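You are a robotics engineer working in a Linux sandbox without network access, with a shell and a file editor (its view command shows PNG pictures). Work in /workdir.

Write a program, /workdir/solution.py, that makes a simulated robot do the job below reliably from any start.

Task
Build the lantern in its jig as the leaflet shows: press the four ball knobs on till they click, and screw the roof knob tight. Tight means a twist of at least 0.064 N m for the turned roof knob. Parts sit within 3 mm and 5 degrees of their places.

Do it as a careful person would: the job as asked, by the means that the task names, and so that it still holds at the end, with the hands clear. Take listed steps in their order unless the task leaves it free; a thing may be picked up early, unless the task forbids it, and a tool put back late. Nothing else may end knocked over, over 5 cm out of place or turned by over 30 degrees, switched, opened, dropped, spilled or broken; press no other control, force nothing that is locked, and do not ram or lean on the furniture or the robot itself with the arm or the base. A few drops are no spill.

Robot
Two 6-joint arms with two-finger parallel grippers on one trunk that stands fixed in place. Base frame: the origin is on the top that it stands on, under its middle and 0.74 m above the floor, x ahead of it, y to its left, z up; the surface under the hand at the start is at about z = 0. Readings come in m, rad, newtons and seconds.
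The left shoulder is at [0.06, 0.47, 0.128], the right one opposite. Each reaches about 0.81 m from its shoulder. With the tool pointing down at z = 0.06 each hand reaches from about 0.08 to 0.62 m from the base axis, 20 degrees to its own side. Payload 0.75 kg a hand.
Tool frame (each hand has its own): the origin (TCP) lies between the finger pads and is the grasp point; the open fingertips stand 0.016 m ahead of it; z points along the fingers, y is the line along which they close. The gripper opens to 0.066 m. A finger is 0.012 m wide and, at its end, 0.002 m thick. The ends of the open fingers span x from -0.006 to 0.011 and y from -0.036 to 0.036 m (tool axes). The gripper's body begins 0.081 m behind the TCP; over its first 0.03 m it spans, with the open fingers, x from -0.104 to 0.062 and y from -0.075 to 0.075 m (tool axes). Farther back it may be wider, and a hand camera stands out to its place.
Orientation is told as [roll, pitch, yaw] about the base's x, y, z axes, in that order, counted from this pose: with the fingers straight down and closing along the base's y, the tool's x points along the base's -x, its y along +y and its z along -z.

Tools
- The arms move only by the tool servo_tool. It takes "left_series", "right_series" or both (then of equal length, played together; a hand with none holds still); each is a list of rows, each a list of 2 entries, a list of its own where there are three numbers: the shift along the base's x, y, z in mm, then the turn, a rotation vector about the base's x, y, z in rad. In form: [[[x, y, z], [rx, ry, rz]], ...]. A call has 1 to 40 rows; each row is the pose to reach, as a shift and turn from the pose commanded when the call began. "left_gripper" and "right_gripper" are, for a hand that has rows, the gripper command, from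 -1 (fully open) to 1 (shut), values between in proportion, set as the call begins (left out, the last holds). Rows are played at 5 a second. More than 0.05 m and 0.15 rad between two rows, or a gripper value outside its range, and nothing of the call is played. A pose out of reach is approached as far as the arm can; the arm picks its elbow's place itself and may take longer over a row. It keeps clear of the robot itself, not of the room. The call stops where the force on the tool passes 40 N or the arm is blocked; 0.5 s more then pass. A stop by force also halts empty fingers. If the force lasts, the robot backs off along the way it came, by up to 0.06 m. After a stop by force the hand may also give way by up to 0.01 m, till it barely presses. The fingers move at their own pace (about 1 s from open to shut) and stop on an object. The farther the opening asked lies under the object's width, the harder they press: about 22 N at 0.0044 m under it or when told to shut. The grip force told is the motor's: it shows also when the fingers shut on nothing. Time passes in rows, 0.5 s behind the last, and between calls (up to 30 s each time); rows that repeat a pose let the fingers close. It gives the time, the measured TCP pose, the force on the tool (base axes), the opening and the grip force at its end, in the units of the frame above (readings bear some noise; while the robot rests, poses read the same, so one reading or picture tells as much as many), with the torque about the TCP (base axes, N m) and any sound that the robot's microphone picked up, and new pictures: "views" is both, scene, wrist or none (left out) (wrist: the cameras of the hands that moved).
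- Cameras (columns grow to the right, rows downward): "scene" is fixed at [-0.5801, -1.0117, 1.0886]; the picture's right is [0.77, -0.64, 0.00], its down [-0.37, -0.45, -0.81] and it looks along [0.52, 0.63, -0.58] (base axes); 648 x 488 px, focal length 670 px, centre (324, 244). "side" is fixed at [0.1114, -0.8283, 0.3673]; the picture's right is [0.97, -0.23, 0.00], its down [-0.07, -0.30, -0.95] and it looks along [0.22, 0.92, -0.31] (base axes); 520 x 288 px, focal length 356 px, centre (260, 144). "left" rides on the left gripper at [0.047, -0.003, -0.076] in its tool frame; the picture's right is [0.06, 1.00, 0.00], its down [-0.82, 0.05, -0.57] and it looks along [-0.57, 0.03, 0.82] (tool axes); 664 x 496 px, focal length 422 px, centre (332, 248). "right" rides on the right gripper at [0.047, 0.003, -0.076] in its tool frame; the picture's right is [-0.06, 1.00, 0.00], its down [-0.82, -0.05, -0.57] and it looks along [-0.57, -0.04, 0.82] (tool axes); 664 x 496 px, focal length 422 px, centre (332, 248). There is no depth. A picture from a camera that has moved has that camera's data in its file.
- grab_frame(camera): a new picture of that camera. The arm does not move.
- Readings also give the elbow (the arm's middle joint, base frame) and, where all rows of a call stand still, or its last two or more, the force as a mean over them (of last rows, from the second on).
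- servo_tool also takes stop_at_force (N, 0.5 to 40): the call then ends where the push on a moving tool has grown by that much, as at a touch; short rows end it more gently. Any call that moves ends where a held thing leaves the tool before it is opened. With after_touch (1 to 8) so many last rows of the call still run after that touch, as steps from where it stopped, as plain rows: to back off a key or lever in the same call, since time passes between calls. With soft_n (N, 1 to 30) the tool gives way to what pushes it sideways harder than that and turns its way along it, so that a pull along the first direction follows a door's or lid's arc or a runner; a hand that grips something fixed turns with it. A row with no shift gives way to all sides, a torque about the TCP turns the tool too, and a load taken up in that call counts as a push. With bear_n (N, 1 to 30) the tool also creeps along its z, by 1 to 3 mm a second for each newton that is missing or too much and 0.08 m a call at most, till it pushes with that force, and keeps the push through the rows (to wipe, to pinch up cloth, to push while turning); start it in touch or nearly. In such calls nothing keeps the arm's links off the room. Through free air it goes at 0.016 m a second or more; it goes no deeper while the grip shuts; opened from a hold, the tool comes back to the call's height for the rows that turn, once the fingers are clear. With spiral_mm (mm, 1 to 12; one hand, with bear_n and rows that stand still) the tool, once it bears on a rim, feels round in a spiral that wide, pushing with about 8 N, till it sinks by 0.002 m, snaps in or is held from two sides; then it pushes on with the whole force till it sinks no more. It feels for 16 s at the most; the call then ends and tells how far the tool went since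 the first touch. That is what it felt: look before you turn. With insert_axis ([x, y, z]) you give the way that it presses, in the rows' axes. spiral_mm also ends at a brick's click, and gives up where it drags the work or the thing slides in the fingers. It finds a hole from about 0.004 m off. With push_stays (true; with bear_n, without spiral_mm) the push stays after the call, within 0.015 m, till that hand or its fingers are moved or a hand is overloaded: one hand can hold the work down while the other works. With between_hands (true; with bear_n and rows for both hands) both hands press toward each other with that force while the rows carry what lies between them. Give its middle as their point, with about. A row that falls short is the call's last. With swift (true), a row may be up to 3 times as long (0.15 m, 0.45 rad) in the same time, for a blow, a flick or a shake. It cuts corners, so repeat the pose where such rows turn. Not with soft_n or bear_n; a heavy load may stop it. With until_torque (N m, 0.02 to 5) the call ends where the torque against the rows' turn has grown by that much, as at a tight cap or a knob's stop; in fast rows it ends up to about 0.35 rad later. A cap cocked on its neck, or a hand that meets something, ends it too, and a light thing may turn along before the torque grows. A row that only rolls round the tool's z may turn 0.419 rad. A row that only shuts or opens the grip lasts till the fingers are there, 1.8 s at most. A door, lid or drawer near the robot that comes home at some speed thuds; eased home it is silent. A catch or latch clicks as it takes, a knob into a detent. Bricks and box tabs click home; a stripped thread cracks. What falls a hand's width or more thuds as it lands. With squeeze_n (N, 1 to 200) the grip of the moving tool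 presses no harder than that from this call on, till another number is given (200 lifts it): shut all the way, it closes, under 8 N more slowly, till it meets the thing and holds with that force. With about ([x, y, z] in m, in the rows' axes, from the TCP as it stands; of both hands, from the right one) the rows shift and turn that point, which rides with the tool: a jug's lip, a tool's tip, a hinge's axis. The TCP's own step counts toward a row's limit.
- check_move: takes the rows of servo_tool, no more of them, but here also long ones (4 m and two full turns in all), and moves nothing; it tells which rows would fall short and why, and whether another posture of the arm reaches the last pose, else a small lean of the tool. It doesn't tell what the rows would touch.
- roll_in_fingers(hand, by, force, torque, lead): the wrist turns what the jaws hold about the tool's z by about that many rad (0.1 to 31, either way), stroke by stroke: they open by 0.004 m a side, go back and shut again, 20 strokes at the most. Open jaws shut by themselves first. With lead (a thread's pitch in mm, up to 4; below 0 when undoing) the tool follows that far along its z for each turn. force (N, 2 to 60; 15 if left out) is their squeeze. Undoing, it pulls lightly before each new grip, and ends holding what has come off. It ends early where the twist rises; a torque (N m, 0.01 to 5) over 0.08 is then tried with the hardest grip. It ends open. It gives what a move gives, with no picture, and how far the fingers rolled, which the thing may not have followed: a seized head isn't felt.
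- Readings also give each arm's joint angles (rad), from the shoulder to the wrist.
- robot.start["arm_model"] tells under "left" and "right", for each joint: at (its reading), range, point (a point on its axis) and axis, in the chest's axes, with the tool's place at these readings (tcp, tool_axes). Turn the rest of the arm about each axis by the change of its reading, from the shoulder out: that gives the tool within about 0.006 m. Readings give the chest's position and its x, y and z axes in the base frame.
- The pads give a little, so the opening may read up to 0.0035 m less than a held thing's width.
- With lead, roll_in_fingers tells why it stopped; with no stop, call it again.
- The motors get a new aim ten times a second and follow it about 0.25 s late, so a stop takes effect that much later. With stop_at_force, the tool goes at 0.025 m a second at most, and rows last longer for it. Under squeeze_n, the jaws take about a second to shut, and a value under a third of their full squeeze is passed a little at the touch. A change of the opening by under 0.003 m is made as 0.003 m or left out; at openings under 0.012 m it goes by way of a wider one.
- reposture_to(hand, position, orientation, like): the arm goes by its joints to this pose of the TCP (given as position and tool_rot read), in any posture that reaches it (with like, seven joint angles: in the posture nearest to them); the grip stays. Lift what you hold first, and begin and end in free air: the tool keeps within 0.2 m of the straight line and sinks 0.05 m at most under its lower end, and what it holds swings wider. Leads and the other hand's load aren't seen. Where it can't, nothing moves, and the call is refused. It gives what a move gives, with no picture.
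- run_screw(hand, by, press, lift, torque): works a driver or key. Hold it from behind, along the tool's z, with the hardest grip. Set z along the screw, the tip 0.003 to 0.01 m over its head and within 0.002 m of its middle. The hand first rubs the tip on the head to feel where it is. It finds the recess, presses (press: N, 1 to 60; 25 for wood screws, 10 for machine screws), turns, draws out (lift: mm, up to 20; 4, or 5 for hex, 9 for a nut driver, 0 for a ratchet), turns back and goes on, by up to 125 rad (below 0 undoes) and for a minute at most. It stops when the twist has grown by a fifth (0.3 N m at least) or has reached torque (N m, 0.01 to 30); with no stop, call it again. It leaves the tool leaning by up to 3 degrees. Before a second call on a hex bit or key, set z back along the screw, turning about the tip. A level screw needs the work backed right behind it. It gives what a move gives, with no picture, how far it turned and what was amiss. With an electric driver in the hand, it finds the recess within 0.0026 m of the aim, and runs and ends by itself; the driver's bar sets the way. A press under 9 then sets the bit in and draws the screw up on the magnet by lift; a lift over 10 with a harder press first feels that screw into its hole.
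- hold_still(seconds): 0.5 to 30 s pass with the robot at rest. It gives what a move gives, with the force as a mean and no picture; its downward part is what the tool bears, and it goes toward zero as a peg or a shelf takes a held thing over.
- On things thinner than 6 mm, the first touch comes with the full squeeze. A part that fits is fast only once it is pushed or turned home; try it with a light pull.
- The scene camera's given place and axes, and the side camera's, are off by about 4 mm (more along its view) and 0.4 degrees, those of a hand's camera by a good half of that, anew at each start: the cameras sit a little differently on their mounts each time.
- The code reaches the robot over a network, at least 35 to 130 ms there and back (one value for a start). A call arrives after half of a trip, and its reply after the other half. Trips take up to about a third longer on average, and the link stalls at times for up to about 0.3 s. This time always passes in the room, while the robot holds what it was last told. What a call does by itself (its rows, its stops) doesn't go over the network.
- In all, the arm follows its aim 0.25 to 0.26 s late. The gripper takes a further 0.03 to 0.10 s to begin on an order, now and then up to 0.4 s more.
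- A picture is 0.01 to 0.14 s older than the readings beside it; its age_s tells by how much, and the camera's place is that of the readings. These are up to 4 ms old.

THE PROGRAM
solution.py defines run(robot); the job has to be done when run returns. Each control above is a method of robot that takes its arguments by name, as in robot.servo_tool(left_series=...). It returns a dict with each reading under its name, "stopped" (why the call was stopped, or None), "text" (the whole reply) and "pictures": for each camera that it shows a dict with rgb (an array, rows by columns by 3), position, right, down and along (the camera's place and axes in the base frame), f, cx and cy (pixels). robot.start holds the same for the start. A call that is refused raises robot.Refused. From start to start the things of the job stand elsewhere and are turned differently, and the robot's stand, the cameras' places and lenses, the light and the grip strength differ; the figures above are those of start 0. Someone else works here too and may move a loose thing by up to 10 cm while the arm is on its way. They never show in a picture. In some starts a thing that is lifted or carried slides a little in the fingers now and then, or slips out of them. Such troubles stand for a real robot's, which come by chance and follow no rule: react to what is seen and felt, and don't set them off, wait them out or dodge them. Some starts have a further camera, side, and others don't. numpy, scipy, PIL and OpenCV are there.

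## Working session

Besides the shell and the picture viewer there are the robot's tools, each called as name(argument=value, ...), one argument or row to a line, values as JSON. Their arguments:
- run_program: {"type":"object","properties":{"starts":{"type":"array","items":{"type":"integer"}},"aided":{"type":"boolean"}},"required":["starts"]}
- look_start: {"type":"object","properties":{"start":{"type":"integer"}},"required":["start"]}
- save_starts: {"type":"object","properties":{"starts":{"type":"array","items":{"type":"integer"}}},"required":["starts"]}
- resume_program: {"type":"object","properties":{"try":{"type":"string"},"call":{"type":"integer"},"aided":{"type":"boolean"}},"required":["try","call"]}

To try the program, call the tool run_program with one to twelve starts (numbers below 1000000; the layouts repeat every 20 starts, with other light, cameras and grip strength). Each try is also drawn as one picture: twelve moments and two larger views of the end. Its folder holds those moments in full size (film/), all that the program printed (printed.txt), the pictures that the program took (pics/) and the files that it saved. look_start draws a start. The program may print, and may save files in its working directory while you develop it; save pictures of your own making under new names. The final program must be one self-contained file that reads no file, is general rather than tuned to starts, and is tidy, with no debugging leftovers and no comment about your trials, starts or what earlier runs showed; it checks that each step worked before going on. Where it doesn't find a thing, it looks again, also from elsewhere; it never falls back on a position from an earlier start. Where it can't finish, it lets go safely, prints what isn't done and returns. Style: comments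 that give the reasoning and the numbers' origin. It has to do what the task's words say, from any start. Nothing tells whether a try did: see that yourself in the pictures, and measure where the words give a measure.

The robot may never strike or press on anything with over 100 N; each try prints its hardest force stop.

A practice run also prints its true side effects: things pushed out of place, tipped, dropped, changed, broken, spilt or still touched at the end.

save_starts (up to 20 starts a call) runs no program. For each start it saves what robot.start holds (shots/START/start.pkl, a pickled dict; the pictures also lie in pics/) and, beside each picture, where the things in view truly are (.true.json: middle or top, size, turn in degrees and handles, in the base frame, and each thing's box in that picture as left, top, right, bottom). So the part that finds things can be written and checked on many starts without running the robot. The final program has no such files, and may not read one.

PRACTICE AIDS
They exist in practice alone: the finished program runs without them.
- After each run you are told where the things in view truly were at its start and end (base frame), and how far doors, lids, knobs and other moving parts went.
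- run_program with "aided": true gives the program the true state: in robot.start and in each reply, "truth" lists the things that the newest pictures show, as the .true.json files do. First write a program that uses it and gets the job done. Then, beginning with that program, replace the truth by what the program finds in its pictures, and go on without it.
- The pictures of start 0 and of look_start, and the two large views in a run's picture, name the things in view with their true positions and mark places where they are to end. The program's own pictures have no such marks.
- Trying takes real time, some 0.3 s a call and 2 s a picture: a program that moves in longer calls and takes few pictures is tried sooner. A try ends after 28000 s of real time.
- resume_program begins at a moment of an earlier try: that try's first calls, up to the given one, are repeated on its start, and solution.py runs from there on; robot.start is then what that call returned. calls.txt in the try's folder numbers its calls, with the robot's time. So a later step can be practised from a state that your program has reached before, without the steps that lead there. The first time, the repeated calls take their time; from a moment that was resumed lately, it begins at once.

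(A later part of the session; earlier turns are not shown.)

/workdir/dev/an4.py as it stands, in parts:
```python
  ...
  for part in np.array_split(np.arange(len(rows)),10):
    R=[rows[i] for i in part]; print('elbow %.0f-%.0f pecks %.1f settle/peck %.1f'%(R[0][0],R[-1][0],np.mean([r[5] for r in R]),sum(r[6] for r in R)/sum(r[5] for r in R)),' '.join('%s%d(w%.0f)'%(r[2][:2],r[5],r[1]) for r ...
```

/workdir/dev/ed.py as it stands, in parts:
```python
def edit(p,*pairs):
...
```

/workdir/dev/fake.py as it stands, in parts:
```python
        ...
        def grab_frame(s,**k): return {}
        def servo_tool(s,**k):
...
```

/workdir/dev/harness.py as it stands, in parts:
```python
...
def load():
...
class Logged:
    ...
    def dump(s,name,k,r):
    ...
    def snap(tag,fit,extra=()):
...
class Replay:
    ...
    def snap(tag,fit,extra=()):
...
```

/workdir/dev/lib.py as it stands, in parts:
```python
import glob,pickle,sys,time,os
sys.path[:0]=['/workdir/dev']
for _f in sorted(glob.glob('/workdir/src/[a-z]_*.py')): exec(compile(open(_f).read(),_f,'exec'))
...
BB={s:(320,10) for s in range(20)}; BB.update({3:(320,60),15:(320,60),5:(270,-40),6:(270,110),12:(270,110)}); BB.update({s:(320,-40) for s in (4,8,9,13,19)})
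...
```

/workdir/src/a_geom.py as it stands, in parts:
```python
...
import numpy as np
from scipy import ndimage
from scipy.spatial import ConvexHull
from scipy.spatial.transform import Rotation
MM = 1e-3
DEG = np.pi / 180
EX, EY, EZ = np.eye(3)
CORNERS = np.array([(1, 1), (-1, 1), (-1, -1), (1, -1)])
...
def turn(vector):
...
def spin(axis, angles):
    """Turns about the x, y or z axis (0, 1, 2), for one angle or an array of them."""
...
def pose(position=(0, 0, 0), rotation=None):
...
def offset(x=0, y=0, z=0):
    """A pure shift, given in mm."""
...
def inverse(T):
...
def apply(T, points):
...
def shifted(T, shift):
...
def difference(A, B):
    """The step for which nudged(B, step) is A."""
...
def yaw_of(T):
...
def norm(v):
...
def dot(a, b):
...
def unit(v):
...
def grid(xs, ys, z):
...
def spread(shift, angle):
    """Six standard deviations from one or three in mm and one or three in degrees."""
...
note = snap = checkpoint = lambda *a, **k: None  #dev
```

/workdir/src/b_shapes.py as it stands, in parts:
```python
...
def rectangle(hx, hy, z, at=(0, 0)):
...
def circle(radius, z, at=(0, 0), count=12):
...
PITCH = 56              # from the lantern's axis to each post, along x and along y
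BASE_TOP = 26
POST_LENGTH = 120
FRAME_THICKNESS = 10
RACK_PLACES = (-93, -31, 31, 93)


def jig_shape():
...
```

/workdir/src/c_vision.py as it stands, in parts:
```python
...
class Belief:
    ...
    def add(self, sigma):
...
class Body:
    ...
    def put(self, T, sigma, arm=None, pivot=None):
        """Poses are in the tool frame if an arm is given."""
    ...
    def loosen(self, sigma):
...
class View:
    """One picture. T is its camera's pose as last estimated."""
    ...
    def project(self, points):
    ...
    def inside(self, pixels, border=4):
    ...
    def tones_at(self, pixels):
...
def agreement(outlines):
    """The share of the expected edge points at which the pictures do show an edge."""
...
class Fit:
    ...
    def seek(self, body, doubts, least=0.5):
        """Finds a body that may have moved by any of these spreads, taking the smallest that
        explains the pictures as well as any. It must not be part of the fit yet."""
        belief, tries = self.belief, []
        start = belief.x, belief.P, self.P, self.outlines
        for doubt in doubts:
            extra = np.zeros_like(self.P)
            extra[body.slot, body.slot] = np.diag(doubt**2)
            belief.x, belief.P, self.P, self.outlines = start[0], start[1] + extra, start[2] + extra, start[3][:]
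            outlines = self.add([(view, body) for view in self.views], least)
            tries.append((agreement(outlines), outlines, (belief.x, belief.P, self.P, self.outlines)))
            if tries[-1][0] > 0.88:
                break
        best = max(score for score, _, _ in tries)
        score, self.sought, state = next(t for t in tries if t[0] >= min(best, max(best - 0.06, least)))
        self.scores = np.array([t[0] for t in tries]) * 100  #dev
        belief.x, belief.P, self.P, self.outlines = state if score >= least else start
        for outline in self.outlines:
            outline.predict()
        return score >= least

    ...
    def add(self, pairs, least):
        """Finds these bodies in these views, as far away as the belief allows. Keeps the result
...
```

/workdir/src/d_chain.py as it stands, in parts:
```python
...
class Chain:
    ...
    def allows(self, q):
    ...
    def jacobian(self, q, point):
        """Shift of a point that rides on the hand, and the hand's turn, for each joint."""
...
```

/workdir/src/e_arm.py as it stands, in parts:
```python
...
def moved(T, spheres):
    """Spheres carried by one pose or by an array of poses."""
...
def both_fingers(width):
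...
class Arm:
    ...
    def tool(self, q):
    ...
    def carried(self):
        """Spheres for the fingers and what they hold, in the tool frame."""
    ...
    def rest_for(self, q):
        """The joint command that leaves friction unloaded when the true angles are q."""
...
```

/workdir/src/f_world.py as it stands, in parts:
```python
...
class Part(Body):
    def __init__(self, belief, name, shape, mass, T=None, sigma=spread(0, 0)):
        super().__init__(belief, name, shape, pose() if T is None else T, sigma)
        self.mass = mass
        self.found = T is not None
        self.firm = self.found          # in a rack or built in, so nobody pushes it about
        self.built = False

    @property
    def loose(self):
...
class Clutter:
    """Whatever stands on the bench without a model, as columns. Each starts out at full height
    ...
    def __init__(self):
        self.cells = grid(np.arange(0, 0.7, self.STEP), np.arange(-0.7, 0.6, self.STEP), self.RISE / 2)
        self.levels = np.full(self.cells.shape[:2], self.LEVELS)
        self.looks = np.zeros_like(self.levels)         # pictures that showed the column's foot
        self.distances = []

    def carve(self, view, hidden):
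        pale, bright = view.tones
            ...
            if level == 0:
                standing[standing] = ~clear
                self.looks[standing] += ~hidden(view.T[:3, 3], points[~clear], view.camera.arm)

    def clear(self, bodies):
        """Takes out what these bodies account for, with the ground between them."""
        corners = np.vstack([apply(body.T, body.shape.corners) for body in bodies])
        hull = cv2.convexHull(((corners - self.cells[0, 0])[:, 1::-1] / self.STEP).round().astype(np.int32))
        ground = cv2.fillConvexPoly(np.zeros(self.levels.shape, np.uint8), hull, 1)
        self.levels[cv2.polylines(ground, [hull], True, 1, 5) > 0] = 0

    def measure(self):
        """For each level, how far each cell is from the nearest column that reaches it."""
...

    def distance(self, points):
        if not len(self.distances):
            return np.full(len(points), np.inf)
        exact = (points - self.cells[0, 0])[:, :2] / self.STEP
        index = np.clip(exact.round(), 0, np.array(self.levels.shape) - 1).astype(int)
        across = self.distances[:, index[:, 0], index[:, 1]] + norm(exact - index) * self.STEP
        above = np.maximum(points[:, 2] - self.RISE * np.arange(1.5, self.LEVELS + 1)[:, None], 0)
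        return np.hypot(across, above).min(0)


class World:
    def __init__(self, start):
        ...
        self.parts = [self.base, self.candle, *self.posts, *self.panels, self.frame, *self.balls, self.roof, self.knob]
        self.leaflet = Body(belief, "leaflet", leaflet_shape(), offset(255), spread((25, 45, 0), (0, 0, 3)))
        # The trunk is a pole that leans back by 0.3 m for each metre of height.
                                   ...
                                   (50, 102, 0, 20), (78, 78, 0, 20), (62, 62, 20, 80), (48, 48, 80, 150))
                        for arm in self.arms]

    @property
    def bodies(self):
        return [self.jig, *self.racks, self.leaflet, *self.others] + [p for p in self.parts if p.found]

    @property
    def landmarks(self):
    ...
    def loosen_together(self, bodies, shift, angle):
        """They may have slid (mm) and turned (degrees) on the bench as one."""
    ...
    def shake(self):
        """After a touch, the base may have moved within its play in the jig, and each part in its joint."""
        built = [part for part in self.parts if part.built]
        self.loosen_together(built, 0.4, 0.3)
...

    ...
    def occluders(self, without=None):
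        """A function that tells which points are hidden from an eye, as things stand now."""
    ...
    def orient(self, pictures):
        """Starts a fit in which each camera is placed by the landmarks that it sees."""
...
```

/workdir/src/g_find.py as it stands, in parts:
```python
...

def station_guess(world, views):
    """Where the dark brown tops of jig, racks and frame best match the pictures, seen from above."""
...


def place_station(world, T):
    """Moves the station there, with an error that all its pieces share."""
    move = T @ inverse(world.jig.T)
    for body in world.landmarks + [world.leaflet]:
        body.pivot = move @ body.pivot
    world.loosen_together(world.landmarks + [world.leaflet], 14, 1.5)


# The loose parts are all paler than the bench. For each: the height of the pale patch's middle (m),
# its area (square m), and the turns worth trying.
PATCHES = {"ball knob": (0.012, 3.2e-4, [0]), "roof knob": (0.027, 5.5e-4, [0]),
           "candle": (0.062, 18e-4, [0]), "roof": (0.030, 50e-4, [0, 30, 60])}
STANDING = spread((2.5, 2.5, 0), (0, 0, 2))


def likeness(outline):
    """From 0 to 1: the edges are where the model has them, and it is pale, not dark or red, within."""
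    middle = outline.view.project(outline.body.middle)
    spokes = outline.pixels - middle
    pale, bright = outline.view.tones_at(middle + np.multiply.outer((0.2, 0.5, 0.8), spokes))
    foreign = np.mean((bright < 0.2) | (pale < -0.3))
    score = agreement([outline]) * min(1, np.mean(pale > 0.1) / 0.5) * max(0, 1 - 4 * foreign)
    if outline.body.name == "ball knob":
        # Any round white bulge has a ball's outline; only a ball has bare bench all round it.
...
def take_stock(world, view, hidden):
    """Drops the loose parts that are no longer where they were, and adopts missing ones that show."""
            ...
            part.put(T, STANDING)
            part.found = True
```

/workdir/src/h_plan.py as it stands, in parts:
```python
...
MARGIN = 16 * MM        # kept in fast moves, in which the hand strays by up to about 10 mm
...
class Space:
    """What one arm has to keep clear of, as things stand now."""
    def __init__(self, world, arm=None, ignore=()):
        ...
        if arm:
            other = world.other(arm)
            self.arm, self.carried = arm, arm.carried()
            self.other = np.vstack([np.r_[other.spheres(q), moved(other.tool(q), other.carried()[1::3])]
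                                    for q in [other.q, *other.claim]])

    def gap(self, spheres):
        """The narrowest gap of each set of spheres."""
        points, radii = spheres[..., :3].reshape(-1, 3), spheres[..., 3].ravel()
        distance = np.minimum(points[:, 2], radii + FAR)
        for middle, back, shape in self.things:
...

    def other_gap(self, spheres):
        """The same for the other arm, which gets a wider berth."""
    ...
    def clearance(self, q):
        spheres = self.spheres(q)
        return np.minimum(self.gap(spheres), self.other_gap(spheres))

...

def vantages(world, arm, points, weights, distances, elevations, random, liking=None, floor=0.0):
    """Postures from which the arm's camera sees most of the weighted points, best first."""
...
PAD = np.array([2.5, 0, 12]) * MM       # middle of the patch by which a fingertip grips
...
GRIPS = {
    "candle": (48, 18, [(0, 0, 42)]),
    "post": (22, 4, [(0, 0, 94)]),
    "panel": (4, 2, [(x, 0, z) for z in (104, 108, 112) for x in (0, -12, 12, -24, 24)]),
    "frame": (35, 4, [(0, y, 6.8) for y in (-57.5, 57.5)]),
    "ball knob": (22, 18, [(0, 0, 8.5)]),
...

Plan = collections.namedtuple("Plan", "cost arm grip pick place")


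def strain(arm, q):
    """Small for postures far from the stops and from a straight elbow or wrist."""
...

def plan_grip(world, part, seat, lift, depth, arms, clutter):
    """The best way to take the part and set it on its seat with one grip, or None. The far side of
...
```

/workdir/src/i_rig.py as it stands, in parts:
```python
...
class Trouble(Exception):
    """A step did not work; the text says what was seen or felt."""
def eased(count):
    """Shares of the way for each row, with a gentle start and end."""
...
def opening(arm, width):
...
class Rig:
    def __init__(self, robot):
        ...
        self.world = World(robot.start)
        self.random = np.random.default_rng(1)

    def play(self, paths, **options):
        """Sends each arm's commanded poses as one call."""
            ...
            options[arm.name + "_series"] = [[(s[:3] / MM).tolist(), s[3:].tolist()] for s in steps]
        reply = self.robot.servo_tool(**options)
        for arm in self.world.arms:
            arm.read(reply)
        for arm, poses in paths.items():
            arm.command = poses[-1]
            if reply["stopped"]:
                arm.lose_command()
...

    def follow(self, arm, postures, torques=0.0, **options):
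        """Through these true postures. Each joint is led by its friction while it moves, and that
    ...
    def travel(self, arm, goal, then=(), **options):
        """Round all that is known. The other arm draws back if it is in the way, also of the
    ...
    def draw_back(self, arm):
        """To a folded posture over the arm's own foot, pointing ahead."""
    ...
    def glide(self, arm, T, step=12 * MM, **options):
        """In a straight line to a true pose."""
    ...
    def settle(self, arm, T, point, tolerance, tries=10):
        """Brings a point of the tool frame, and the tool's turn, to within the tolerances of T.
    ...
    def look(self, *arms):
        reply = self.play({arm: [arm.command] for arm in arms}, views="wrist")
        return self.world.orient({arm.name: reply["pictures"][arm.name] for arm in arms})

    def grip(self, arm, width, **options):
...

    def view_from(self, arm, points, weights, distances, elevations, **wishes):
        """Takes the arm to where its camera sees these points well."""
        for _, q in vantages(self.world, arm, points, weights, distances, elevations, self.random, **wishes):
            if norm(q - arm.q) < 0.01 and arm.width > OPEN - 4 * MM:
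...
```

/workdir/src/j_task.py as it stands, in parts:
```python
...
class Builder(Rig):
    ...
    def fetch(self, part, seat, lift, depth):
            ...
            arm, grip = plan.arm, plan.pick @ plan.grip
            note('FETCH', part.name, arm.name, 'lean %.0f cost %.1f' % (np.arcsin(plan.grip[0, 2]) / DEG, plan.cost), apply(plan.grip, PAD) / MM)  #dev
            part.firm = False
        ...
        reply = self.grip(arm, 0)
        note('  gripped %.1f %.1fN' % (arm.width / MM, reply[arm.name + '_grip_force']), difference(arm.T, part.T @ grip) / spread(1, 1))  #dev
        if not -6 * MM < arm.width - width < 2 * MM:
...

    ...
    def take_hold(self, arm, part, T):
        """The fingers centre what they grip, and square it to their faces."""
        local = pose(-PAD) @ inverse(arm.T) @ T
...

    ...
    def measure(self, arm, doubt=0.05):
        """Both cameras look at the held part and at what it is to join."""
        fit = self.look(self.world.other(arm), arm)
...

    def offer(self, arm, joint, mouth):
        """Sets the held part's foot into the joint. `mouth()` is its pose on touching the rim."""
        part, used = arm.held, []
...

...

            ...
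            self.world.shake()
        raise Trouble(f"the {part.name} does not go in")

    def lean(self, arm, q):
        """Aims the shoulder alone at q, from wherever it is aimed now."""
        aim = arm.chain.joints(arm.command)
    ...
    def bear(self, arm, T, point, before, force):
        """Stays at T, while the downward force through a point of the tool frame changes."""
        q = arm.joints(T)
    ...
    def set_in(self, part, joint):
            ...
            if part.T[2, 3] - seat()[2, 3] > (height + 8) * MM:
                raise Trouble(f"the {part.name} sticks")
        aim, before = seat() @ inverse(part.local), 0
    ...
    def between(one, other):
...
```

View /workdir/v/a.jpg

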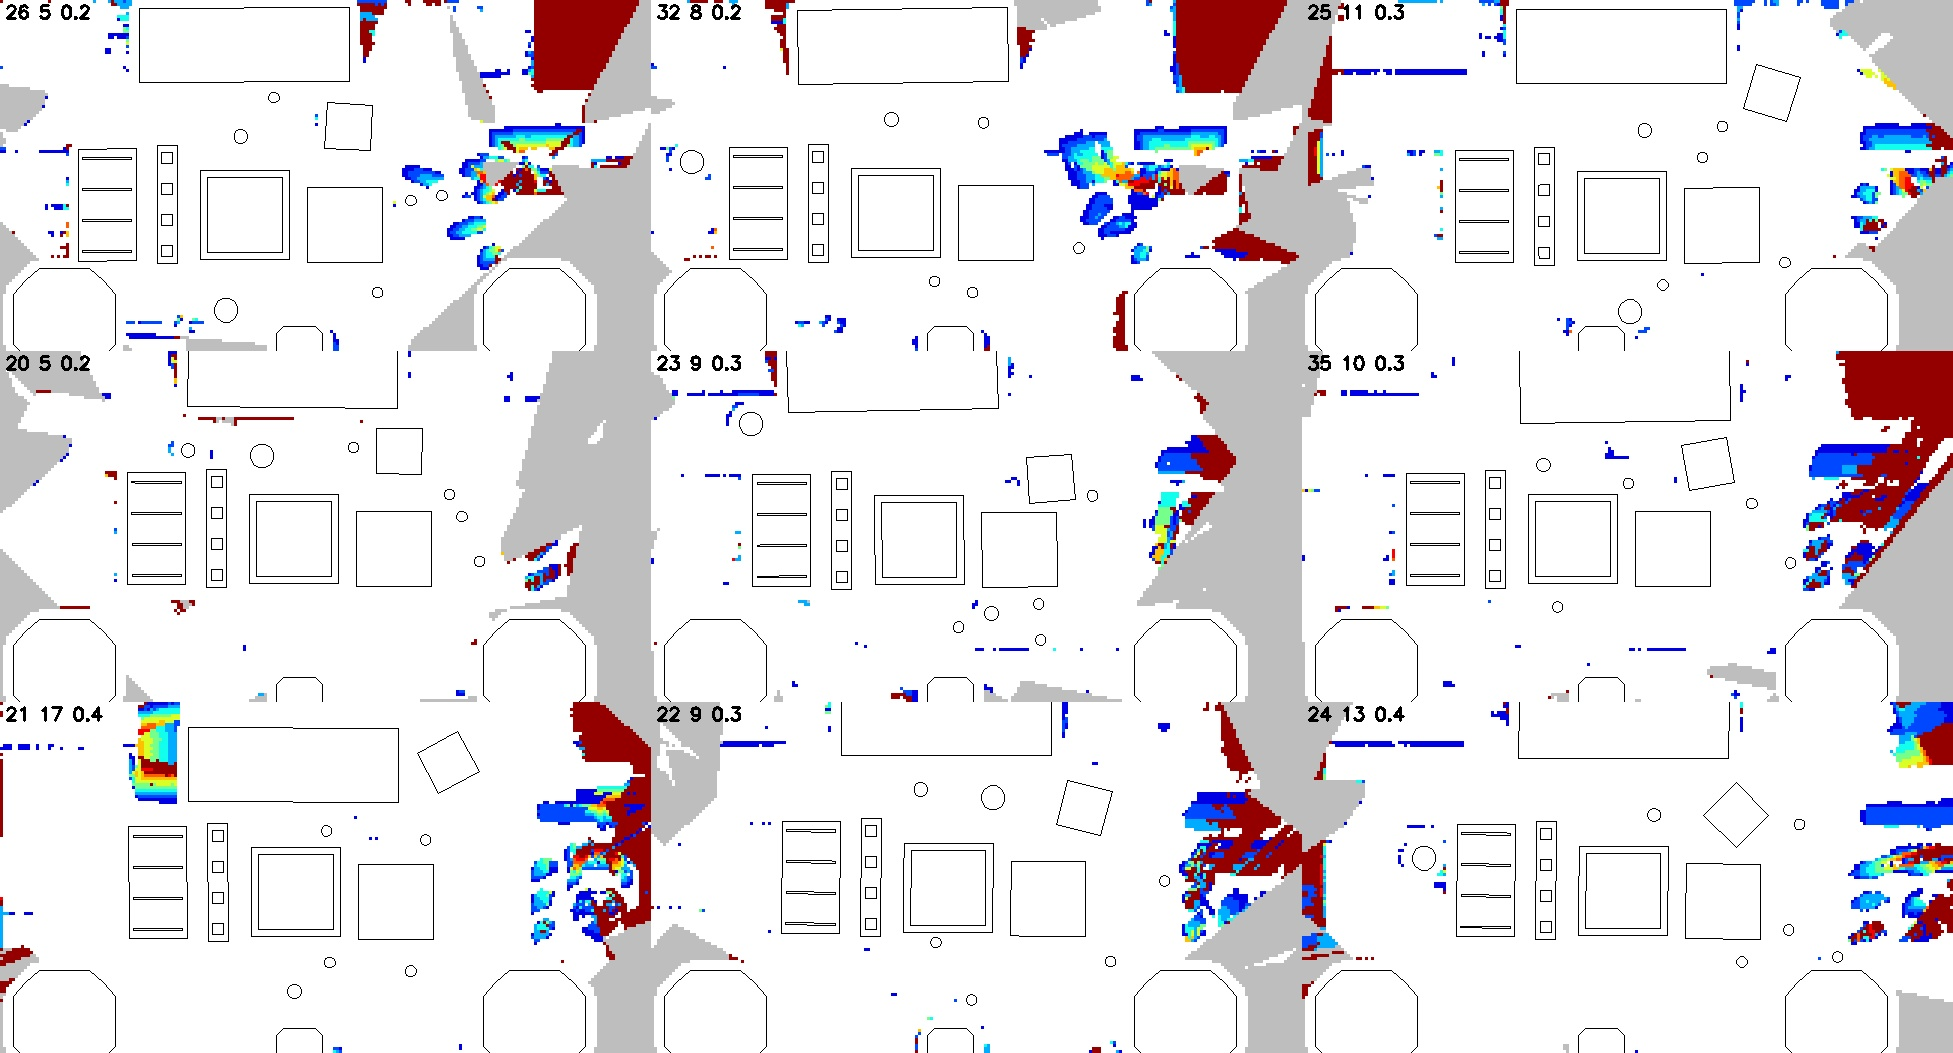

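```bash
cd /workdir && cat > /tmp/e.py <<'E'
import sys; sys.path[:0]=['/workdir/dev']
from ed import *
edit('a_geom.py','from scipy import ndimage\n','from scipy.optimize import linear_sum_assignment\n')
edit('c_vision.py','''        """Finds a body that may have moved by any of these spreads, taking the smallest that
        explains the pictures as well as any. It must not be part of the fit yet."""''',
'''        """Finds a body that may have moved by any of these spreads. A wider one finds more edges
        by chance, so it has to explain the pictures clearly better. The body must not be part of
        the fit yet."""''',
'''            if tries[-1][0] > 0.88:
                break
        best = max(score for score, _, _ in tries)
        score, self.sought, state = next(t for t in tries if t[0] >= min(best, max(best - 0.06, least)))
''','''            if tries[-1][0] > 0.88:
                break
        best = np.argmax([score - 0.06 * k + (score >= least) for k, (score, _, _) in enumerate(tries)])
        score, self.sought, state = tries[best]
''')
edit('f_world.py','''        self.distances = []

    def carve''','''        self.distances = None

    def carve''',
'''                self.looks[standing] += ~hidden(view.T[:3, 3], points[~clear], view.camera.arm)
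''','''                self.looks[standing] += ~hidden(view.T[:3, 3], points[~clear], view.camera.arm)
        # Thin lines are the joints between the bench's planks.
        self.levels *= cv2.morphologyEx(np.uint8(self.levels > 0), cv2.MORPH_OPEN, np.ones((3, 3)))
        self.distances = None
''','''True, 1, 5) > 0] = 0
''','''True, 1, 5) > 0] = 0
        self.distances = None
''','''                        for arm in self.arms]

    @property
    def bodies''','''                        for arm in self.arms]
        self.clutter = Clutter()
        for body in self.others:
            self.clutter.clear([body])

    @property
    def bodies''','offset(255), spread((25, 45, 0), (0, 0, 3)))','offset(255), spread(0, 0))',
'''        self.built = False

    @property''','''        self.built = False              # in its joint
        self.joint = self.source = None

    @property''',
'''        built = [part for part in self.parts if part.built]''','''        built = [part for part in self.parts if part.built and not part.arm]''')
between('f_world.py','    def measure(self):','        exact =','''    def distance(self, points):
        if self.distances is None:
            self.distances = self.STEP * np.array([cv2.distanceTransform(np.uint8(self.levels <= level), cv2.DIST_L2, 5)
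                                                   for level in range(self.LEVELS)])
''')
edit('f_world.py','''        above = np.maximum(points[:, 2] - self.RISE * np.arange(1.5, self.LEVELS + 1)[:, None], 0)
        return np.hypot(across, above).min(0)
''','''        above = np.maximum(points[:, 2] - self.RISE * np.arange(1.5, self.LEVELS + 1)[:, None], 0)
        distance = np.sqrt((np.minimum(across, 1)**2 + above**2).min(0))
        return (distance.reshape(spheres.shape[:-1]) - spheres[..., 3]).min(-1)
''','''    def distance(self, points):
''','''    def gap(self, spheres):
        """The narrowest gap of each set of spheres."""
        points = spheres[..., :3].reshape(-1, 3)
''')
between('g_find.py','def place_station','# The loose parts are all','''def place_station(world, T):
    """Moves the station there, with an error that all its pieces share."""
    move = T @ inverse(world.jig.T)
    for body in world.landmarks + [world.leaflet]:
        body.pivot = move @ body.pivot
    world.loosen_together(world.landmarks, 14, 1.5)


def leaflet_guess(world, views):
    """Where, behind the station, the pictures are white within the leaflet's rim and not beyond it."""
    rim = world.leaflet.shape.edges[::3]
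    inward = 12 * MM * unit(rim[:, 2])
    places = grid(np.arange(0.12, 0.36, 0.008), np.arange(-0.25, 0.25, 0.008), 0).reshape(-1, 1, 3)
    scores = np.zeros(len(places))
    for view in views:
        for side in 1, 3, -1, -3:
            pixels = view.project(apply(world.jig.T, places + rim[:, 0] + side * inward))
            pale, bright = view.tones_at(pixels)
            scores += np.sign(side) * np.sum(view.inside(pixels) * ((pale > 0.15) * np.minimum(bright, 1) - 0.4), 1)
    return world.jig.T @ pose(places[scores.argmax(), 0])


''')
edit('g_find.py','''            part.found = True
''','''            part.found = True
            world.clutter.clear([part])
''')
edit('h_plan.py','''        if arm:
            other = world.other(arm)
            self.arm, self.carried = arm, arm.carried()
''','''        if arm:
            other = world.other(arm)
            self.arm, self.carried, self.clutter = arm, arm.carried(), world.clutter
''','''        return np.minimum(self.gap(spheres), self.other_gap(spheres))''','''        return np.min([self.gap(spheres), self.other_gap(spheres), self.clutter.gap(spheres)], 0)''')
between('h_plan.py','def vantages','PAD =','''def vantages(world, arm, points, weights, distances, elevations, random, liking=None):
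    """Postures from which the arm's camera sees most of the weighted points, best first. With
    several rows of weights, it has to see some of each."""
    count = 4000
    weights = np.atleast_2d(weights).T / np.sum(weights, -1)
    aims = points[random.choice(len(points), (count, 3), p=weights.mean(1))].mean(1)
    elevation, azimuth = random.uniform(*elevations, count) * DEG, random.uniform(-np.pi, np.pi, count)
    cameras = spin(2, azimuth) @ spin(1, np.pi / 2 + elevation) @ spin(2, random.uniform(-np.pi, np.pi, count))
    cameras[:, :3, 3] = aims - cameras[:, :3, 2] * random.uniform(*distances, (count, 1))
    cameras = cameras @ spin(0, random.uniform(-0.3, 0.15, count))
    cameras[0] = arm.camera.T
    tools = cameras @ inverse(arm.camera.local)
    postures = arm.joints(tools)
    # The hand stays above the tallest loose part, in case that has been moved unseen.
    able = arm.chain.allows(postures) & (tools[:, 2, 3] > 0.1)
    cameras, postures = cameras[able], postures[able]

    # In the picture, and not behind the open fingers, which fill its lower corners.
    local = (points - cameras[:, None, :3, 3]) @ cameras[:, :3, :3]
    across, down = np.moveaxis(local[..., :2] / np.maximum(local[..., 2:], 1e-3), -1, 0)
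    framed = (abs(across) < 0.72) & (abs(down) < 0.53) & ((down < -0.3) | (abs(across) < 0.28 + 0.36 * down))
    worth = framed * np.minimum(distances[0] / norm(local), 1)
    ease = 1 / (1 + 0.25 * abs(postures - arm.q).max(1)**0.5)
    if liking:
        ease *= liking(cameras[:, :3, 3])

    def merit(shown):
        return np.prod(shown @ weights, -1)**(1 / weights.shape[1])

    space, hidden, rated = Space(world, arm), world.occluders(without=arm), []
    space.carried = both_fingers(OPEN)
    hopes = ease * merit(worth)
    for batch in np.array_split(np.argsort(-hopes), 1 + len(hopes) // 40):
        if not len(batch) or len(rated) > 5 and hopes[batch[0]] < 1.1 * max(rated)[0]:
            break
        for i in batch[space.clearance(postures[batch]) > MARGIN + 6 * MM]:
            if hopes[i] > 0:
                worth[i, framed[i]] *= ~hidden(cameras[i, :3, 3], points[framed[i]])
                rated.append((ease[i] * merit(worth[i]), i))
    return [postures[i] for value, i in sorted(rated, reverse=True)[:8] if value > 0]


''')
between('h_plan.py','def plan_grip',None,'''def grip_at(spot, lean):
    return offset(*spot) @ spin(1, lean) @ pose(rotation=DOWN) @ pose(-PAD)


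def plan_grip(world, part, seat, lift, depth):
    """The best way to take the part and set it on its seat with one grip, or None. The far side of
    the jig is only within reach if the hand leans, which it may do about the line of closing.
    `grip` is the tool's pose on the part, once that is turned by `pick` and the seat by `place`."""
    width, count, spots = GRIPS[part.name]
    turns = spin(2, np.arange(count) * 2 * np.pi / count)
    choices = list(itertools.product(spots, np.arange(-60, 61, 5) * DEG))
    grips = np.array([grip_at(*choice) for choice in choices])
    dislike = np.array([1.2 * lean**2 + norm(np.subtract(spot, spots[0]) / (40, 1e3, 10)) for spot, lean in choices])
    space, plans = Space(world, ignore=[part]), []
    for arm in world.arms:
        ends = []
        for T, rise, spare in (part.T, lift, 20), (seat, depth, 8):
            tools = T @ turns @ grips[:, None]
            q = arm.joints(np.array([tools, offset(z=rise) @ tools, tools @ offset(z=-50)]))
            ends.append((strain(arm, q).max(0), q, both_fingers(min(OPEN, (width + spare) * MM))))
        # With the elbow bent by less than about 55 degrees, fine steps scatter too much for a joint.
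        ends[1][0][:] += np.exp((40 * DEG - ends[1][1][1, ..., 2]) / (12 * DEG))
        both = np.isfinite(ends[0][0].min(1) + ends[1][0].min(1))
        for cost, q, fingers in ends:
            able = np.isfinite(cost) & both[:, None]
            if able.any():
                tips, rest = moved(arm.tool(q[0, able]), fingers), arm.spheres(q[0, able])
                close, wide = space.gap(tips + (0, 0, 2 * MM, 0)) / MM, space.gap(rest) / MM
                cost[able] += np.where((close > 1.5) & (wide > 5), 0, np.inf)
                cost[able] += np.exp(-abs(close) / 3) + 2 * np.exp(-abs(wide) / 8)
                # The clutter's map errs on the large side, so it deters but does not forbid.
                for spheres, berth in (tips[:, ::2], 3 * MM), (rest, 10 * MM), (arm.spheres(q[2, able]), 10 * MM):
                    cost[able] += np.logaddexp(0, (berth - world.clutter.gap(spheres)) / (4 * MM))
        total = dislike + ends[0][0].min(1) + ends[1][0].min(1)
        best = total.argmin()
        if np.isfinite(total[best]):
            plans.append(Plan(total[best], arm, grips[best], *(turns[cost[best].argmin()] for cost, _, _ in ends)))
    return min(plans, key=lambda plan: plan.cost, default=None)


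def plan_stroke(world, axis):
    """The arm, grip and angles of the longest clockwise stroke about a knob that stands at `axis`.
    The roof is too high and far for a hand that points straight down, so the wrist cannot simply
    roll: the hand leans, and circles round the knob."""
    space, strokes = Space(world, ignore=[world.knob]), []
    angles = np.arange(360, -360, -4) * DEG
    for arm, lean in itertools.product(world.arms, np.arange(-45, 46, 5) * DEG):
        grip = grip_at((0, 0, 8.5), lean)
        q = arm.joints(axis @ spin(2, angles) @ grip)
        good = arm.chain.allows(q) & (q[:, 2] > 32 * DEG) & (space.gap(arm.spheres(q)) > MARGIN)
        good[1:] &= abs(np.diff(q, axis=0)).max(1) < 0.3
        for first, after in np.flatnonzero(np.diff(np.r_[0, good, 0])).reshape(-1, 2):
            span = min(angles[first] - angles[after - 1], 270 * DEG)
            strokes.append((span - 1.5 * lean**2 + 0.5 * q[first:after, 2].mean(), arm, grip, angles[first], span))
    return max(strokes, key=lambda stroke: stroke[0])[1:] if strokes else None
''')
edit('i_rig.py','''        self.random = np.random.default_rng(1)
''','''        self.random = np.random.default_rng(1)
        self.sounds = ""
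''','''        reply = self.robot.servo_tool(**options)
''','''        try:
            reply = self.robot.servo_tool(**options)
        except self.robot.Refused as refusal:
            raise Trouble(f"a move was refused: {refusal}") from refusal
        self.sounds += f" {reply.get('heard') or ''}"
''','''        return self.world.orient({arm.name: reply["pictures"][arm.name] for arm in arms})
''','''        fit = self.world.orient({arm.name: reply["pictures"][arm.name] for arm in arms})
        for view in fit.views:
            self.world.clutter.carve(view, fit.hidden)
        return fit
''','''distances, elevations, **wishes):''','''distances, elevations, liking=None):''',
'''for _, q in vantages(self.world, arm, points, weights, distances, elevations, self.random, **wishes):''',
'''for q in vantages(self.world, arm, points, weights, distances, elevations, self.random, liking):''')
E
python3 /tmp/e.py; rm src/j_task.py.bak 2>/dev/null; mv src/j_task.py dev/old_task.py
cat > src/j_joints.py <<'E'


# ---------------------------------------------------------------- the lantern

# seat(): the pose of the part that goes there, from its mates as they stand now. spots: where on
# the part it enters. depth: mm from first touch to seat; over: mm above first touch at which it
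# is clear of everything; bite: mm that it has to be seen inside to count as entered.
# tolerance: for the aim. forces: N with which it is pressed home, one after the other.
Joint = collections.namedtuple("Joint", "name seat mates spots depth over bite tolerance forces")


def assembly(world):
    """The leaflet's steps 2 to 8, each as its parts and their joints. Step 1, the base, is in the jig."""
    base, frame, roof = world.base, world.frame, world.roof

    def aim(*degrees):
        return spread((0.45, 0.45, 1.7), degrees)       # the joints have about half a millimetre of play

    def socket(corner):
        return base.T @ offset(*corner * PITCH, BASE_TOP)

    def dowel(post):
        return apply(post.T, (POST_LENGTH + 15) * MM * EZ)

    def grooves(one, other):
        ends = []
        for post, facing in (one, other), (other, one):
            mouths = apply(post.T @ spin(2, np.pi / 4), circle(8.5, POST_LENGTH, count=4) * MM)
            ends.append(mouths[norm(mouths - dowel(facing)).argmin()])
        along = ends[1] - ends[0]
        return pose(np.mean(ends, 0) - POST_LENGTH * MM * EZ) @ spin(2, np.arctan2(along[1], along[0]))

    def on_dowels():
        tops = apply(inverse(base.T), [dowel(post) for post in posts])
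        twist = np.mean([a * y - b * x for (a, b), (x, y, _) in zip(CORNERS, tops)]) / (2 * PITCH * MM)
        return base.T @ offset(*tops.mean(0)[:2] / MM, BASE_TOP + POST_LENGTH) @ spin(2, twist)

    def on_dowel(post):
        return pose(dowel(post) - (15 - FRAME_THICKNESS) * MM * EZ)

    middle = np.zeros((1, 3))
    yield [world.candle], [Joint("well", lambda: base.T @ offset(z=19), [base], circle(24, 0, count=4) * MM,
                                 7, 25, 1.3, aim(1, 1, 5), [1])]
    yield world.posts, [Joint(f"socket {k}", functools.partial(socket, corner), [base], middle - 14 * MM * EZ,
                              14, 25, 1.3, aim(0.8, 0.8, 0.8), [2]) for k, corner in enumerate(CORNERS)]
    posts = sorted(world.posts, key=lambda post: post.joint)
    sides = [[posts[k - 1], posts[k]] for k in range(4)]
    yield world.panels, [Joint(f"side {k}", functools.partial(grooves, *side), side, np.array([-EX, EX]) * 48 * MM,
                               POST_LENGTH, 33, 1.3, aim(0.8, 0.8, 0.35), [2]) for k, side in enumerate(sides)]
    yield [frame], [Joint("dowels", on_dowels, posts, rectangle(PITCH, PITCH, 0) * MM,
                          20, 20, 1.3, aim(0.8, 0.8, 0.35), [2])]
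    # A ball clicks at 12 to 16 N.
    yield world.balls, [Joint(f"dowel {k}", functools.partial(on_dowel, post), [post], middle,
                              10, 20, 1.3, aim(1.5, 1.5, 5), [8, 12, 15, 18, 21, 24, 28]) for k, post in enumerate(posts)]
    yield [roof], [Joint("opening", lambda: frame.T @ offset(z=2), [frame], rectangle(39, 39, 0) * MM,
                         8, 25, 1.3, aim(1, 1, 0.5), [2])]
    # The knob slips over the stud's tip by 2.3 mm; from there on it has to be turned.
    yield [world.knob], [Joint("stud", lambda: roof.T @ offset(z=STUD_TOP - 2.3), [roof], middle,
                               2.3, 20, 1.3, aim(1, 1, 5), [2])]
E
cat > src/k_look.py <<'E'


# ---------------------------------------------------------------- looking round

def told(tag, fit, part, before):  #dev
    note(' ', tag, part.name, fit.scores.astype(int), [len(o) for o in fit.sought], 'marks', [int(100 * agreement(v.marks)) for v in fit.views], 'by', difference(part.T, before) / spread(1, 1), *(['hand', part.belief.x[part.slot] / spread(1, 1)] if part.arm else []))  #dev
    snap(tag, fit, fit.sought)  #dev
def surface_points(body):
    return apply(body.T, np.r_[body.shape.edges[::2, 0], body.shape.corners])


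class Surveyor(Rig):
    def find_station(self):
        """The fixed camera gives the station's place roughly, and the hands' cameras confirm it."""
        state = self.robot.start
        for _ in range(3):
            world, scene = self.world, {"scene": state["pictures"]["scene"]}
            place_station(world, station_guess(world, View(scene["scene"], world.cameras["scene"])))
            world.orient(scene)
            fit = world.orient({arm.name: state["pictures"][arm.name] for arm in world.arms})
            for view in fit.views:
                fit.add([(view, finger) for finger in view.camera.arm.fingers], 0.6)
            snap('start', fit)  #dev
            fit = world.orient(state["pictures"])
            scores = sorted(agreement(view.marks) for view in fit.views)
            note('station', world.jig.T[:2, 3] / MM, np.array(scores) * 100)  #dev
            world.leaflet.put(leaflet_guess(world, fit.views), spread((6, 8, 0), (0, 0, 1.5)))
            fit = world.orient(state["pictures"])
            fit.add([(view, world.leaflet) for view in fit.views], 0.4)
            world.clutter.clear(world.landmarks)
            world.clutter.clear([world.leaflet])
            if scores[-2] > 0.55:
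                return
            # The arms may hide too much of it.
            for arm in world.arms:
                self.draw_back(arm)
            state = {**state, **self.play({arm: [arm.command] for arm in world.arms}, views="both")}
            self.world = World(state)
        raise Trouble("the jig and the racks are nowhere to be seen")

    def look_down(self, cells, weights, side=None):
        """One picture from above, by the arm that has most to look at. Tells how well it shows each cell."""
        world = self.world
        shares = [weights * (0.01 + (norm(cells - arm.chain.shoulder) < 0.68)) for arm in world.arms]
        side = np.argmax([share.sum() for share in shares]) if side is None else side
        arm = world.arms[side]
        eye = arm.camera.T[:3, 3]

        def elsewhere(eyes):
            return np.minimum(norm(eyes - eye) / 0.12, 1)

        if not self.view_from(arm, cells, shares[side], (0.32, 0.46), (50, 90), elsewhere):
            self.draw_back(world.other(arm))
            self.view_from(arm, cells, shares[side], (0.32, 0.55), (40, 90), elsewhere)
        fit = self.look(arm)
        view = fit.views[0]
        fit.add([(view, finger) for finger in arm.fingers], 0.6)
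        take_stock(world, view, fit.hidden)
        snap('survey', fit)  #dev
        shown = view.inside(view.project(cells), 20) & ~fit.hidden(view.T[:3, 3], cells, arm)
        return shown * np.minimum(1, 0.42 / norm(cells - view.T[:3, 3]))**3

    def survey(self, wanted, near=None, least=0):
        """Looks over the bench from ever new places until the wanted parts are found, and then at
        what seems to stand close to them."""
        world, clutter = self.world, self.world.clutter
        cells = grid(np.arange(0.02, 0.7, 0.025), np.arange(-0.6, 0.61, 0.025), 12 * MM).reshape(-1, 3)
        cells = cells[Space(world).gap(np.c_[cells, 0 * cells[:, 0]][:, None]) > 11 * MM]
        weights = 1 / (1 + (norm(cells - world.jig.middle) / 0.45)**6)
        if near is not None:
            weights = 0.02 * weights + np.exp(-(norm((cells - near)[:, :2]) / 0.12)**2)
        for count in range(24):
            if count >= least and all(part.found for part in wanted):
                break
            weights *= 1 - 0.75 * self.look_down(cells, weights, count % 2 if count < least else None)
        note('survey', count)  #dev
        for _ in range(4):
            weights = np.zeros(clutter.levels.shape)
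            for part in wanted:
                weights += part.loose * np.maximum(1 - norm(clutter.cells - part.T[:3, 3]) / 0.2, 0)
            weights *= (clutter.levels > 3) & (clutter.looks < 4)
            note('clutter %.0f' % weights.sum())  #dev
            if weights.sum() < 5:
                break
            self.look_down(clutter.cells[weights > 0] + 40 * MM * EZ, weights[weights > 0])

    def watch(self, watcher, part, mates, spots, used):
        """Brings a hand's camera to where it sees the part and its mates, above all near these
        spots, from a side not yet used."""
        groups = [surface_points(part)] + ([np.vstack([surface_points(mate) for mate in mates])] if mates else [])
        points, middle = np.vstack(groups), spots.mean(0)
        weights = []
        for k, group in enumerate(groups):
            member = np.repeat(np.arange(len(groups)), [len(g) for g in groups]) == k
            near = member[:, None] * np.exp(-norm(points[:, None] - spots) / (15 * MM))
            weights.append((near / near.sum(0)).mean(1) + 0.5 * member / len(group))

        def liking(eyes):
            bearings = unit((eyes - middle)[:, :2])
            fresh = np.prod([1 - 0.8 * (bearings @ old)**2 for old in used[-2:]], axis=0)
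            if part.shape.dark:
                # A panel has to show its face, and not against the dark room behind the robot.
                fresh = fresh * (0.05 + (bearings @ part.T[:2, 1])**2) * np.where(bearings[:, 0] > 0.3, 0.5, 1)
            return fresh

        self.view_from(watcher, points, np.array(weights), (0.19, 0.32), (18, 50), liking)
        used.append(unit((watcher.camera.T[:3, 3] - middle)[:2]))

    def locate(self, part, arms, doubts, least=0.5):
        """Refines a part that stands in the room. False if these hands' cameras do not show it."""
        firm, part.firm = part.firm, False
        fit = self.look(*arms)
        part.firm = firm
        before = part.T  #dev
        found = fit.seek(part, doubts, least)
        told('locate', fit, part, before)  #dev
        return found

    def inspect(self, part, doubts):
        """The same, from up to three places chosen for it."""
        near, far = sorted(self.world.arms, key=lambda arm: norm(arm.chain.shoulder - part.middle))
        used = []
        for arm in near, far, near:
            self.watch(arm, part, [], part.middle[None], used)
            if self.locate(part, [arm], doubts, 0.6):
                return True
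        return False

    def search(self, part):
        """For a part that is not where it was thought to be."""
        note('SEARCH', part.name)  #dev
        if part.name in PATCHES:
            part.found = False
            self.survey([part], part.T[:3, 3])
        else:
            part.found = True
            part.found = self.inspect(part, [spread(0.3, 0.3), spread(2, 2), spread((10, 10, 4), (3, 3, 8))])
        if not part.found:
            raise Trouble(f"a {part.name} is nowhere to be seen")
E
cat > src/l_task.py <<'E'


# ---------------------------------------------------------------- handling parts

# How a part may lie otherwise than expected between the fingers (tool axes, about the pads):
# as it was gripped, and after it has slid.
IN_HAND = spread((1.0, 0.4, 1.0), (1.0, 2.5, 1.2))
SLID = spread((7, 0.6, 7), (1.5, 6, 1.5))


class Builder(Surveyor):
    def fetch(self, part, seat, depth):
        """Grips the part so that it can be set on the seat. Returns the plan for that."""
        width = GRIPS[part.name][0] * MM
        for _ in range(6):
            plan = plan_grip(self.world, part, seat, 0 if part.built else LIFT, depth)
            if plan is None:
                raise Trouble(f"no hand reaches both the {part.name} and its place")
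            arm, grip = plan.arm, plan.pick @ plan.grip
            note('FETCH', part.name, arm.name, 'lean %.0f cost %.1f' % (np.arcsin(plan.grip[0, 2]) / DEG, plan.cost), apply(plan.grip, PAD) / MM, part.T[:2, 3] / MM, seat[:2, 3] / MM)  #dev
            if self.approach(arm, part, grip, min(OPEN, width + 20 * MM)):
                self.grip(arm, 0)
                note('  gripped %.1f' % (arm.width / MM), difference(arm.T, part.T @ grip) / spread(1, 1))  #dev
                if holds(arm, part):
                    self.take_hold(arm, part)
                    return plan
                self.grip(arm, width + 20 * MM)
                self.glide(arm, arm.T @ offset(z=-50))
            if part.built:
                break
            self.search(part)
        raise Trouble(f"the fingers do not get hold of the {part.name}")

    def approach(self, arm, part, grip, width):
        """Brings the open fingers round the part, looking twice on the way. False if it is gone."""
        postures = arm.joints(np.array([part.T @ grip @ offset(z=-back) for back in (50, 0)]))

        def there():
            if part.loose:
                return self.locate(part, [arm], [STANDING])
            # It is known from many pictures, and this camera sees a panel only edge on.
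            return self.locate(part, [arm], [spread(0.2, 0.2)], 0.25 if part.shape.dark else 0.5)

        self.travel(arm, postures[0], postures[1:], **opening(arm, max(width, 46 * MM)))
        if not there():
            return False
        self.glide(arm, part.T @ grip @ offset(z=-22), **opening(arm, width))
        self.settle(arm, part.T @ grip @ offset(z=-22), PAD, spread(2.5, 1.5), 3)
        self.glide(arm, part.T @ grip, 8 * MM)
        if not there():
            self.glide(arm, arm.T @ offset(z=-50))
            return False
        self.settle(arm, part.T @ grip, PAD, spread(0.9, 1), 6)
        return True

    def take_hold(self, arm, part):
        """The fingers centre what they grip, and square it to their faces."""
        _, count, spots = GRIPS[part.name]
        local = pose(-PAD) @ inverse(arm.T) @ part.T
        across = np.round(local[1, :3]) if count <= 4 else local[1, :3]
        local = pose(rotation=turn(np.cross(local[:3, :3] @ unit(across * (1, 1, 0)), EY))) @ local
        middles = apply(local, spin(2, np.arange(4) * np.pi / 2)[:, :3, :3] @ spots[0] * MM)
        part.source, part.firm = part.T, False
        part.put(shifted(local, PAD - EY * middles[norm(middles).argmin(), 1]), IN_HAND, arm, pose(PAD))
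        arm.held = part

    def measure(self, arm, doubt, least=0.5):
        """Both cameras look at the held part and at what it is to join."""
        if not holds(arm, arm.held):
            raise Trouble(f"the {arm.held.name} has left the fingers")
        fit = self.look(self.world.other(arm), arm)
        before = arm.held.T  #dev
        found = fit.seek(arm.held, [IN_HAND * doubt, IN_HAND, SLID], least)
        told('measure', fit, arm.held, before)  #dev
        return found

    def find_in_hand(self, arm, watch):
        """A pose in the fingers is believed if it is the expected one, or is seen from two sides."""
        part = arm.held
        likely = [part.local]
        pad = pose(apply(inverse(part.local), PAD))
        for least in 0.62, 0.62, 0.6, 0.55, 0.5:
            watch()
            part.put(likely[0], IN_HAND, arm, pose(PAD))
            if self.measure(arm, 0.05, least):
                if any((abs(difference(part.local @ pad, other @ pad)) < 2.5 * IN_HAND).all() for other in likely):
                    return
                likely.append(part.local)
        raise Trouble(f"the {part.name} is not seen in the fingers")

    def offer(self, arm, joint, seat):
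        """Sets the held part's foot into the joint."""
        part, used = arm.held, []
        foot = joint.spots.mean(0)

        def mouth():
            return offset(z=joint.depth) @ seat()

        def gaps():
            return (apply(part.T, joint.spots) - apply(mouth(), joint.spots)) / MM

        def watch():
            self.watch(self.world.other(arm), part, joint.mates, apply(mouth(), joint.spots), used)

        def hover():
            # The last millimetres are the shoulder's alone: it is about level with the joint, so
            # the foot goes nearly straight down, and friction holds the other joints where they are.
            q = arm.joints(mouth() @ inverse(part.local))
            down = np.eye(6)[1] * MM / -arm.chain.jacobian(q, apply(mouth(), foot))[2, 1]
            return arm.tool(q - 3.5 * down), apply(part.local, foot), down

        self.find_in_hand(arm, watch)
        T, point, _ = hover()
        self.settle(arm, offset(z=joint.over - 3.5) @ T, point, spread((1.2, 1.2, 5), 0.8), 5)
        self.glide(arm, offset(z=1) @ T, 6 * MM)
        for attempt in range(12):
            if attempt % 3 == 0:
                watch()
            if not self.measure(arm, 0.2 if attempt else 0.05):
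                self.find_in_hand(arm, watch)
            T, point, down = hover()
            self.settle(arm, T, point, joint.tolerance, 14)
            start, above, slack = arm.q, gaps()[:, 2].mean(), 0
            for push in range(4, 20, 3):
                self.lean(arm, start + (above + push) * down)
                sunk = -gaps()[:, 2].mean()
                note('  peck %.1f' % push, gaps().mean(0), (arm.q - start) * 1e3)  #dev
                if sunk < -1:
                    # Still in the air: what was pushed so far went into friction.
                    slack = push - sunk - 2
                    if abs(gaps()[:, :2]).max() > 1.5:
                        break
                # Each millimetre by which the foot stays behind presses with about 1 N.
                elif sunk > np.clip(joint.depth - 2, 2, 7) or push - sunk > slack + 5.5:
                    break
            self.world.shake()
            # Arm and pads give by a few millimetres, so only the pictures can tell.
            if sunk > joint.bite and self.measure(arm, 0.5):
                note('  gaps', gaps().ravel())  #dev
                if gaps()[:, 2].max() < -joint.bite and abs(gaps()[:, :2]).max() < 2.8:
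                    return
            self.follow(arm, np.linspace(arm.q, start - down, 4)[1:])
            self.world.shake()
        raise Trouble(f"the {part.name} does not go in")

    def lean(self, arm, q):
        """Aims the shoulder alone at q, from wherever it is aimed now."""
        aim = arm.chain.joints(arm.command)
        aim[1] = arm.rest_for(q)[1] + LEAD[1]
        self.play({arm: [arm.chain.tool(aim)] * 2})

    def bear(self, arm, T, point, before, force):
        """Stays at T, while the downward force through a point of the tool frame changes."""
        q = arm.joints(T)
        forces = np.linspace(before, force, 3 + int(abs(force - before) / 3))[1:]
        self.follow(arm, np.tile(q, (len(forces), 1)), -np.outer(forces, arm.chain.jacobian(q, apply(T, point))[2]))

    def carry(self, arm, seat, height):
        """Lifts the held part and brings it to so many mm over the seat."""
        home = seat @ inverse(arm.held.local)
        way = [offset(z=z) @ home for z in np.linspace(height, 0, 2 + int(height / 60))] + [home @ offset(z=-50)]
        postures = arm.joints(np.array(way))
        self.travel(arm, postures[0], postures[1:])
        arm.claim = postures

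    def press_home(self, arm, joint, seat, extra):
        """Lowers the part along its joint and bears on it; on a ball, until it clicks."""
        part = arm.held
        point = apply(part.local, joint.spots.mean(0))

        def above():
            return (part.T[2, 3] - seat()[2, 3]) / MM

        for height in [*np.arange(above() - 18, 15, -50), 0]:
            self.glide(arm, offset(z=height) @ seat() @ inverse(part.local), 7 * MM)
            note('  stage', difference(part.T, offset(z=height) @ seat()) / spread(1, 1))  #dev
            if above() > height + 9:
                raise Trouble(f"the {part.name} sticks")
        aim, before = seat() @ inverse(part.local), 0
        for force in joint.forces:
            aim = shifted(aim, 0.6 * (seat() - part.T)[:3, 3] * (1, 1, 0))
            self.bear(arm, aim, point, before, force + extra)
            before = force + extra
            note('  lowered', force, difference(part.T, seat()) / spread(1, 1))  #dev
            if self.clicked:
                break
        if before > 3:
            # An arm that springs back all at once pulls the ball off again.
            self.bear(arm, seat() @ inverse(part.local), point, before, 2)

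    @property
    def clicked(self):
        return self.sounds.rfind("snap") > self.sounds.rfind("pop")

    def let_go(self, arm, T):
        part = arm.held
        self.grip(arm, min(OPEN, (GRIPS[part.name][0] + 10) * MM))
        arm.held, arm.claim = None, []
        part.put(T, spread(0.7, 0.8))
        self.glide(arm, arm.T @ offset(z=-50))

    def set_in(self, part, joint):
        """Takes the part to its joint and sees it home; after a mishap it goes on from where things are."""
        world = self.world
        self.sounds, plan = "", None

        def seat():
            return joint.seat() @ plan.place @ inverse(plan.pick)

        for attempt in range(5):
            try:
                if not part.arm:
                    plan = self.fetch(part, joint.seat(), joint.depth + joint.over)
                    if part.built:
                        plan = plan._replace(place=inverse(joint.seat()) @ part.source @ plan.pick)
                        plan = plan._replace(place=spin(2, yaw_of(plan.place)))
                    else:
                        self.glide(plan.arm, offset(z=LIFT) @ plan.arm.T, 8 * MM)
                if not part.built:
                    self.carry(plan.arm, seat(), joint.depth + joint.over)
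                    self.offer(plan.arm, joint, seat)
                    part.built = True
                self.press_home(plan.arm, joint, seat, 2 * attempt)
                if part is world.knob:
                    self.start_thread(plan.arm)
                self.let_go(plan.arm, seat())
                self.check(part, joint, seat)
                part.firm, part.joint = True, joint.name
                return
            except Trouble as trouble:
                note('MISHAP', trouble)  #dev
                if attempt == 4 or plan is None:
                    raise trouble
                self.recover(part, joint, seat)

    def check(self, part, joint, seat):
        self.world.shake()
        doubts = [spread(0, 0), spread(2, 2), spread((2, 2, 8), 3)]
        if not (self.locate(part, self.world.arms, doubts[:1], 0.6) or self.inspect(part, doubts)):
            part.built = part.found = False
            raise Trouble(f"the {part.name} is not seen in its place")
        error = difference(part.T @ pose(part.shape.centre), seat() @ pose(part.shape.centre))
        note('PLACED', part.name, error / spread(1, 1))  #dev
        if norm(error[:3]) > 2.5 * MM or norm(error[3:]) > 4 * DEG:
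            raise Trouble(f"the {part.name} sits {norm(error[:3]) / MM:.1f} mm off its place")
        if len(joint.forces) > 1 and not self.clicked:
            raise Trouble(f"the {part.name} has not clicked")

    def recover(self, part, joint, seat):
        arm = part.arm
        if arm:
            self.grip(arm, 0)
        if arm and holds(arm, part):
            if not self.clicked:
                rise = seat()[2, 3] / MM + joint.depth + joint.over - part.T[2, 3] / MM
                self.glide(arm, offset(z=max(rise, 0) if len(arm.claim) else LIFT) @ arm.T, 8 * MM)
                part.built = False
        elif arm:
            near = norm((part.T - seat())[:2, 3]) < 5 * MM
            self.let_go(arm, part.T)
            part.put(seat(), spread(1, 1))
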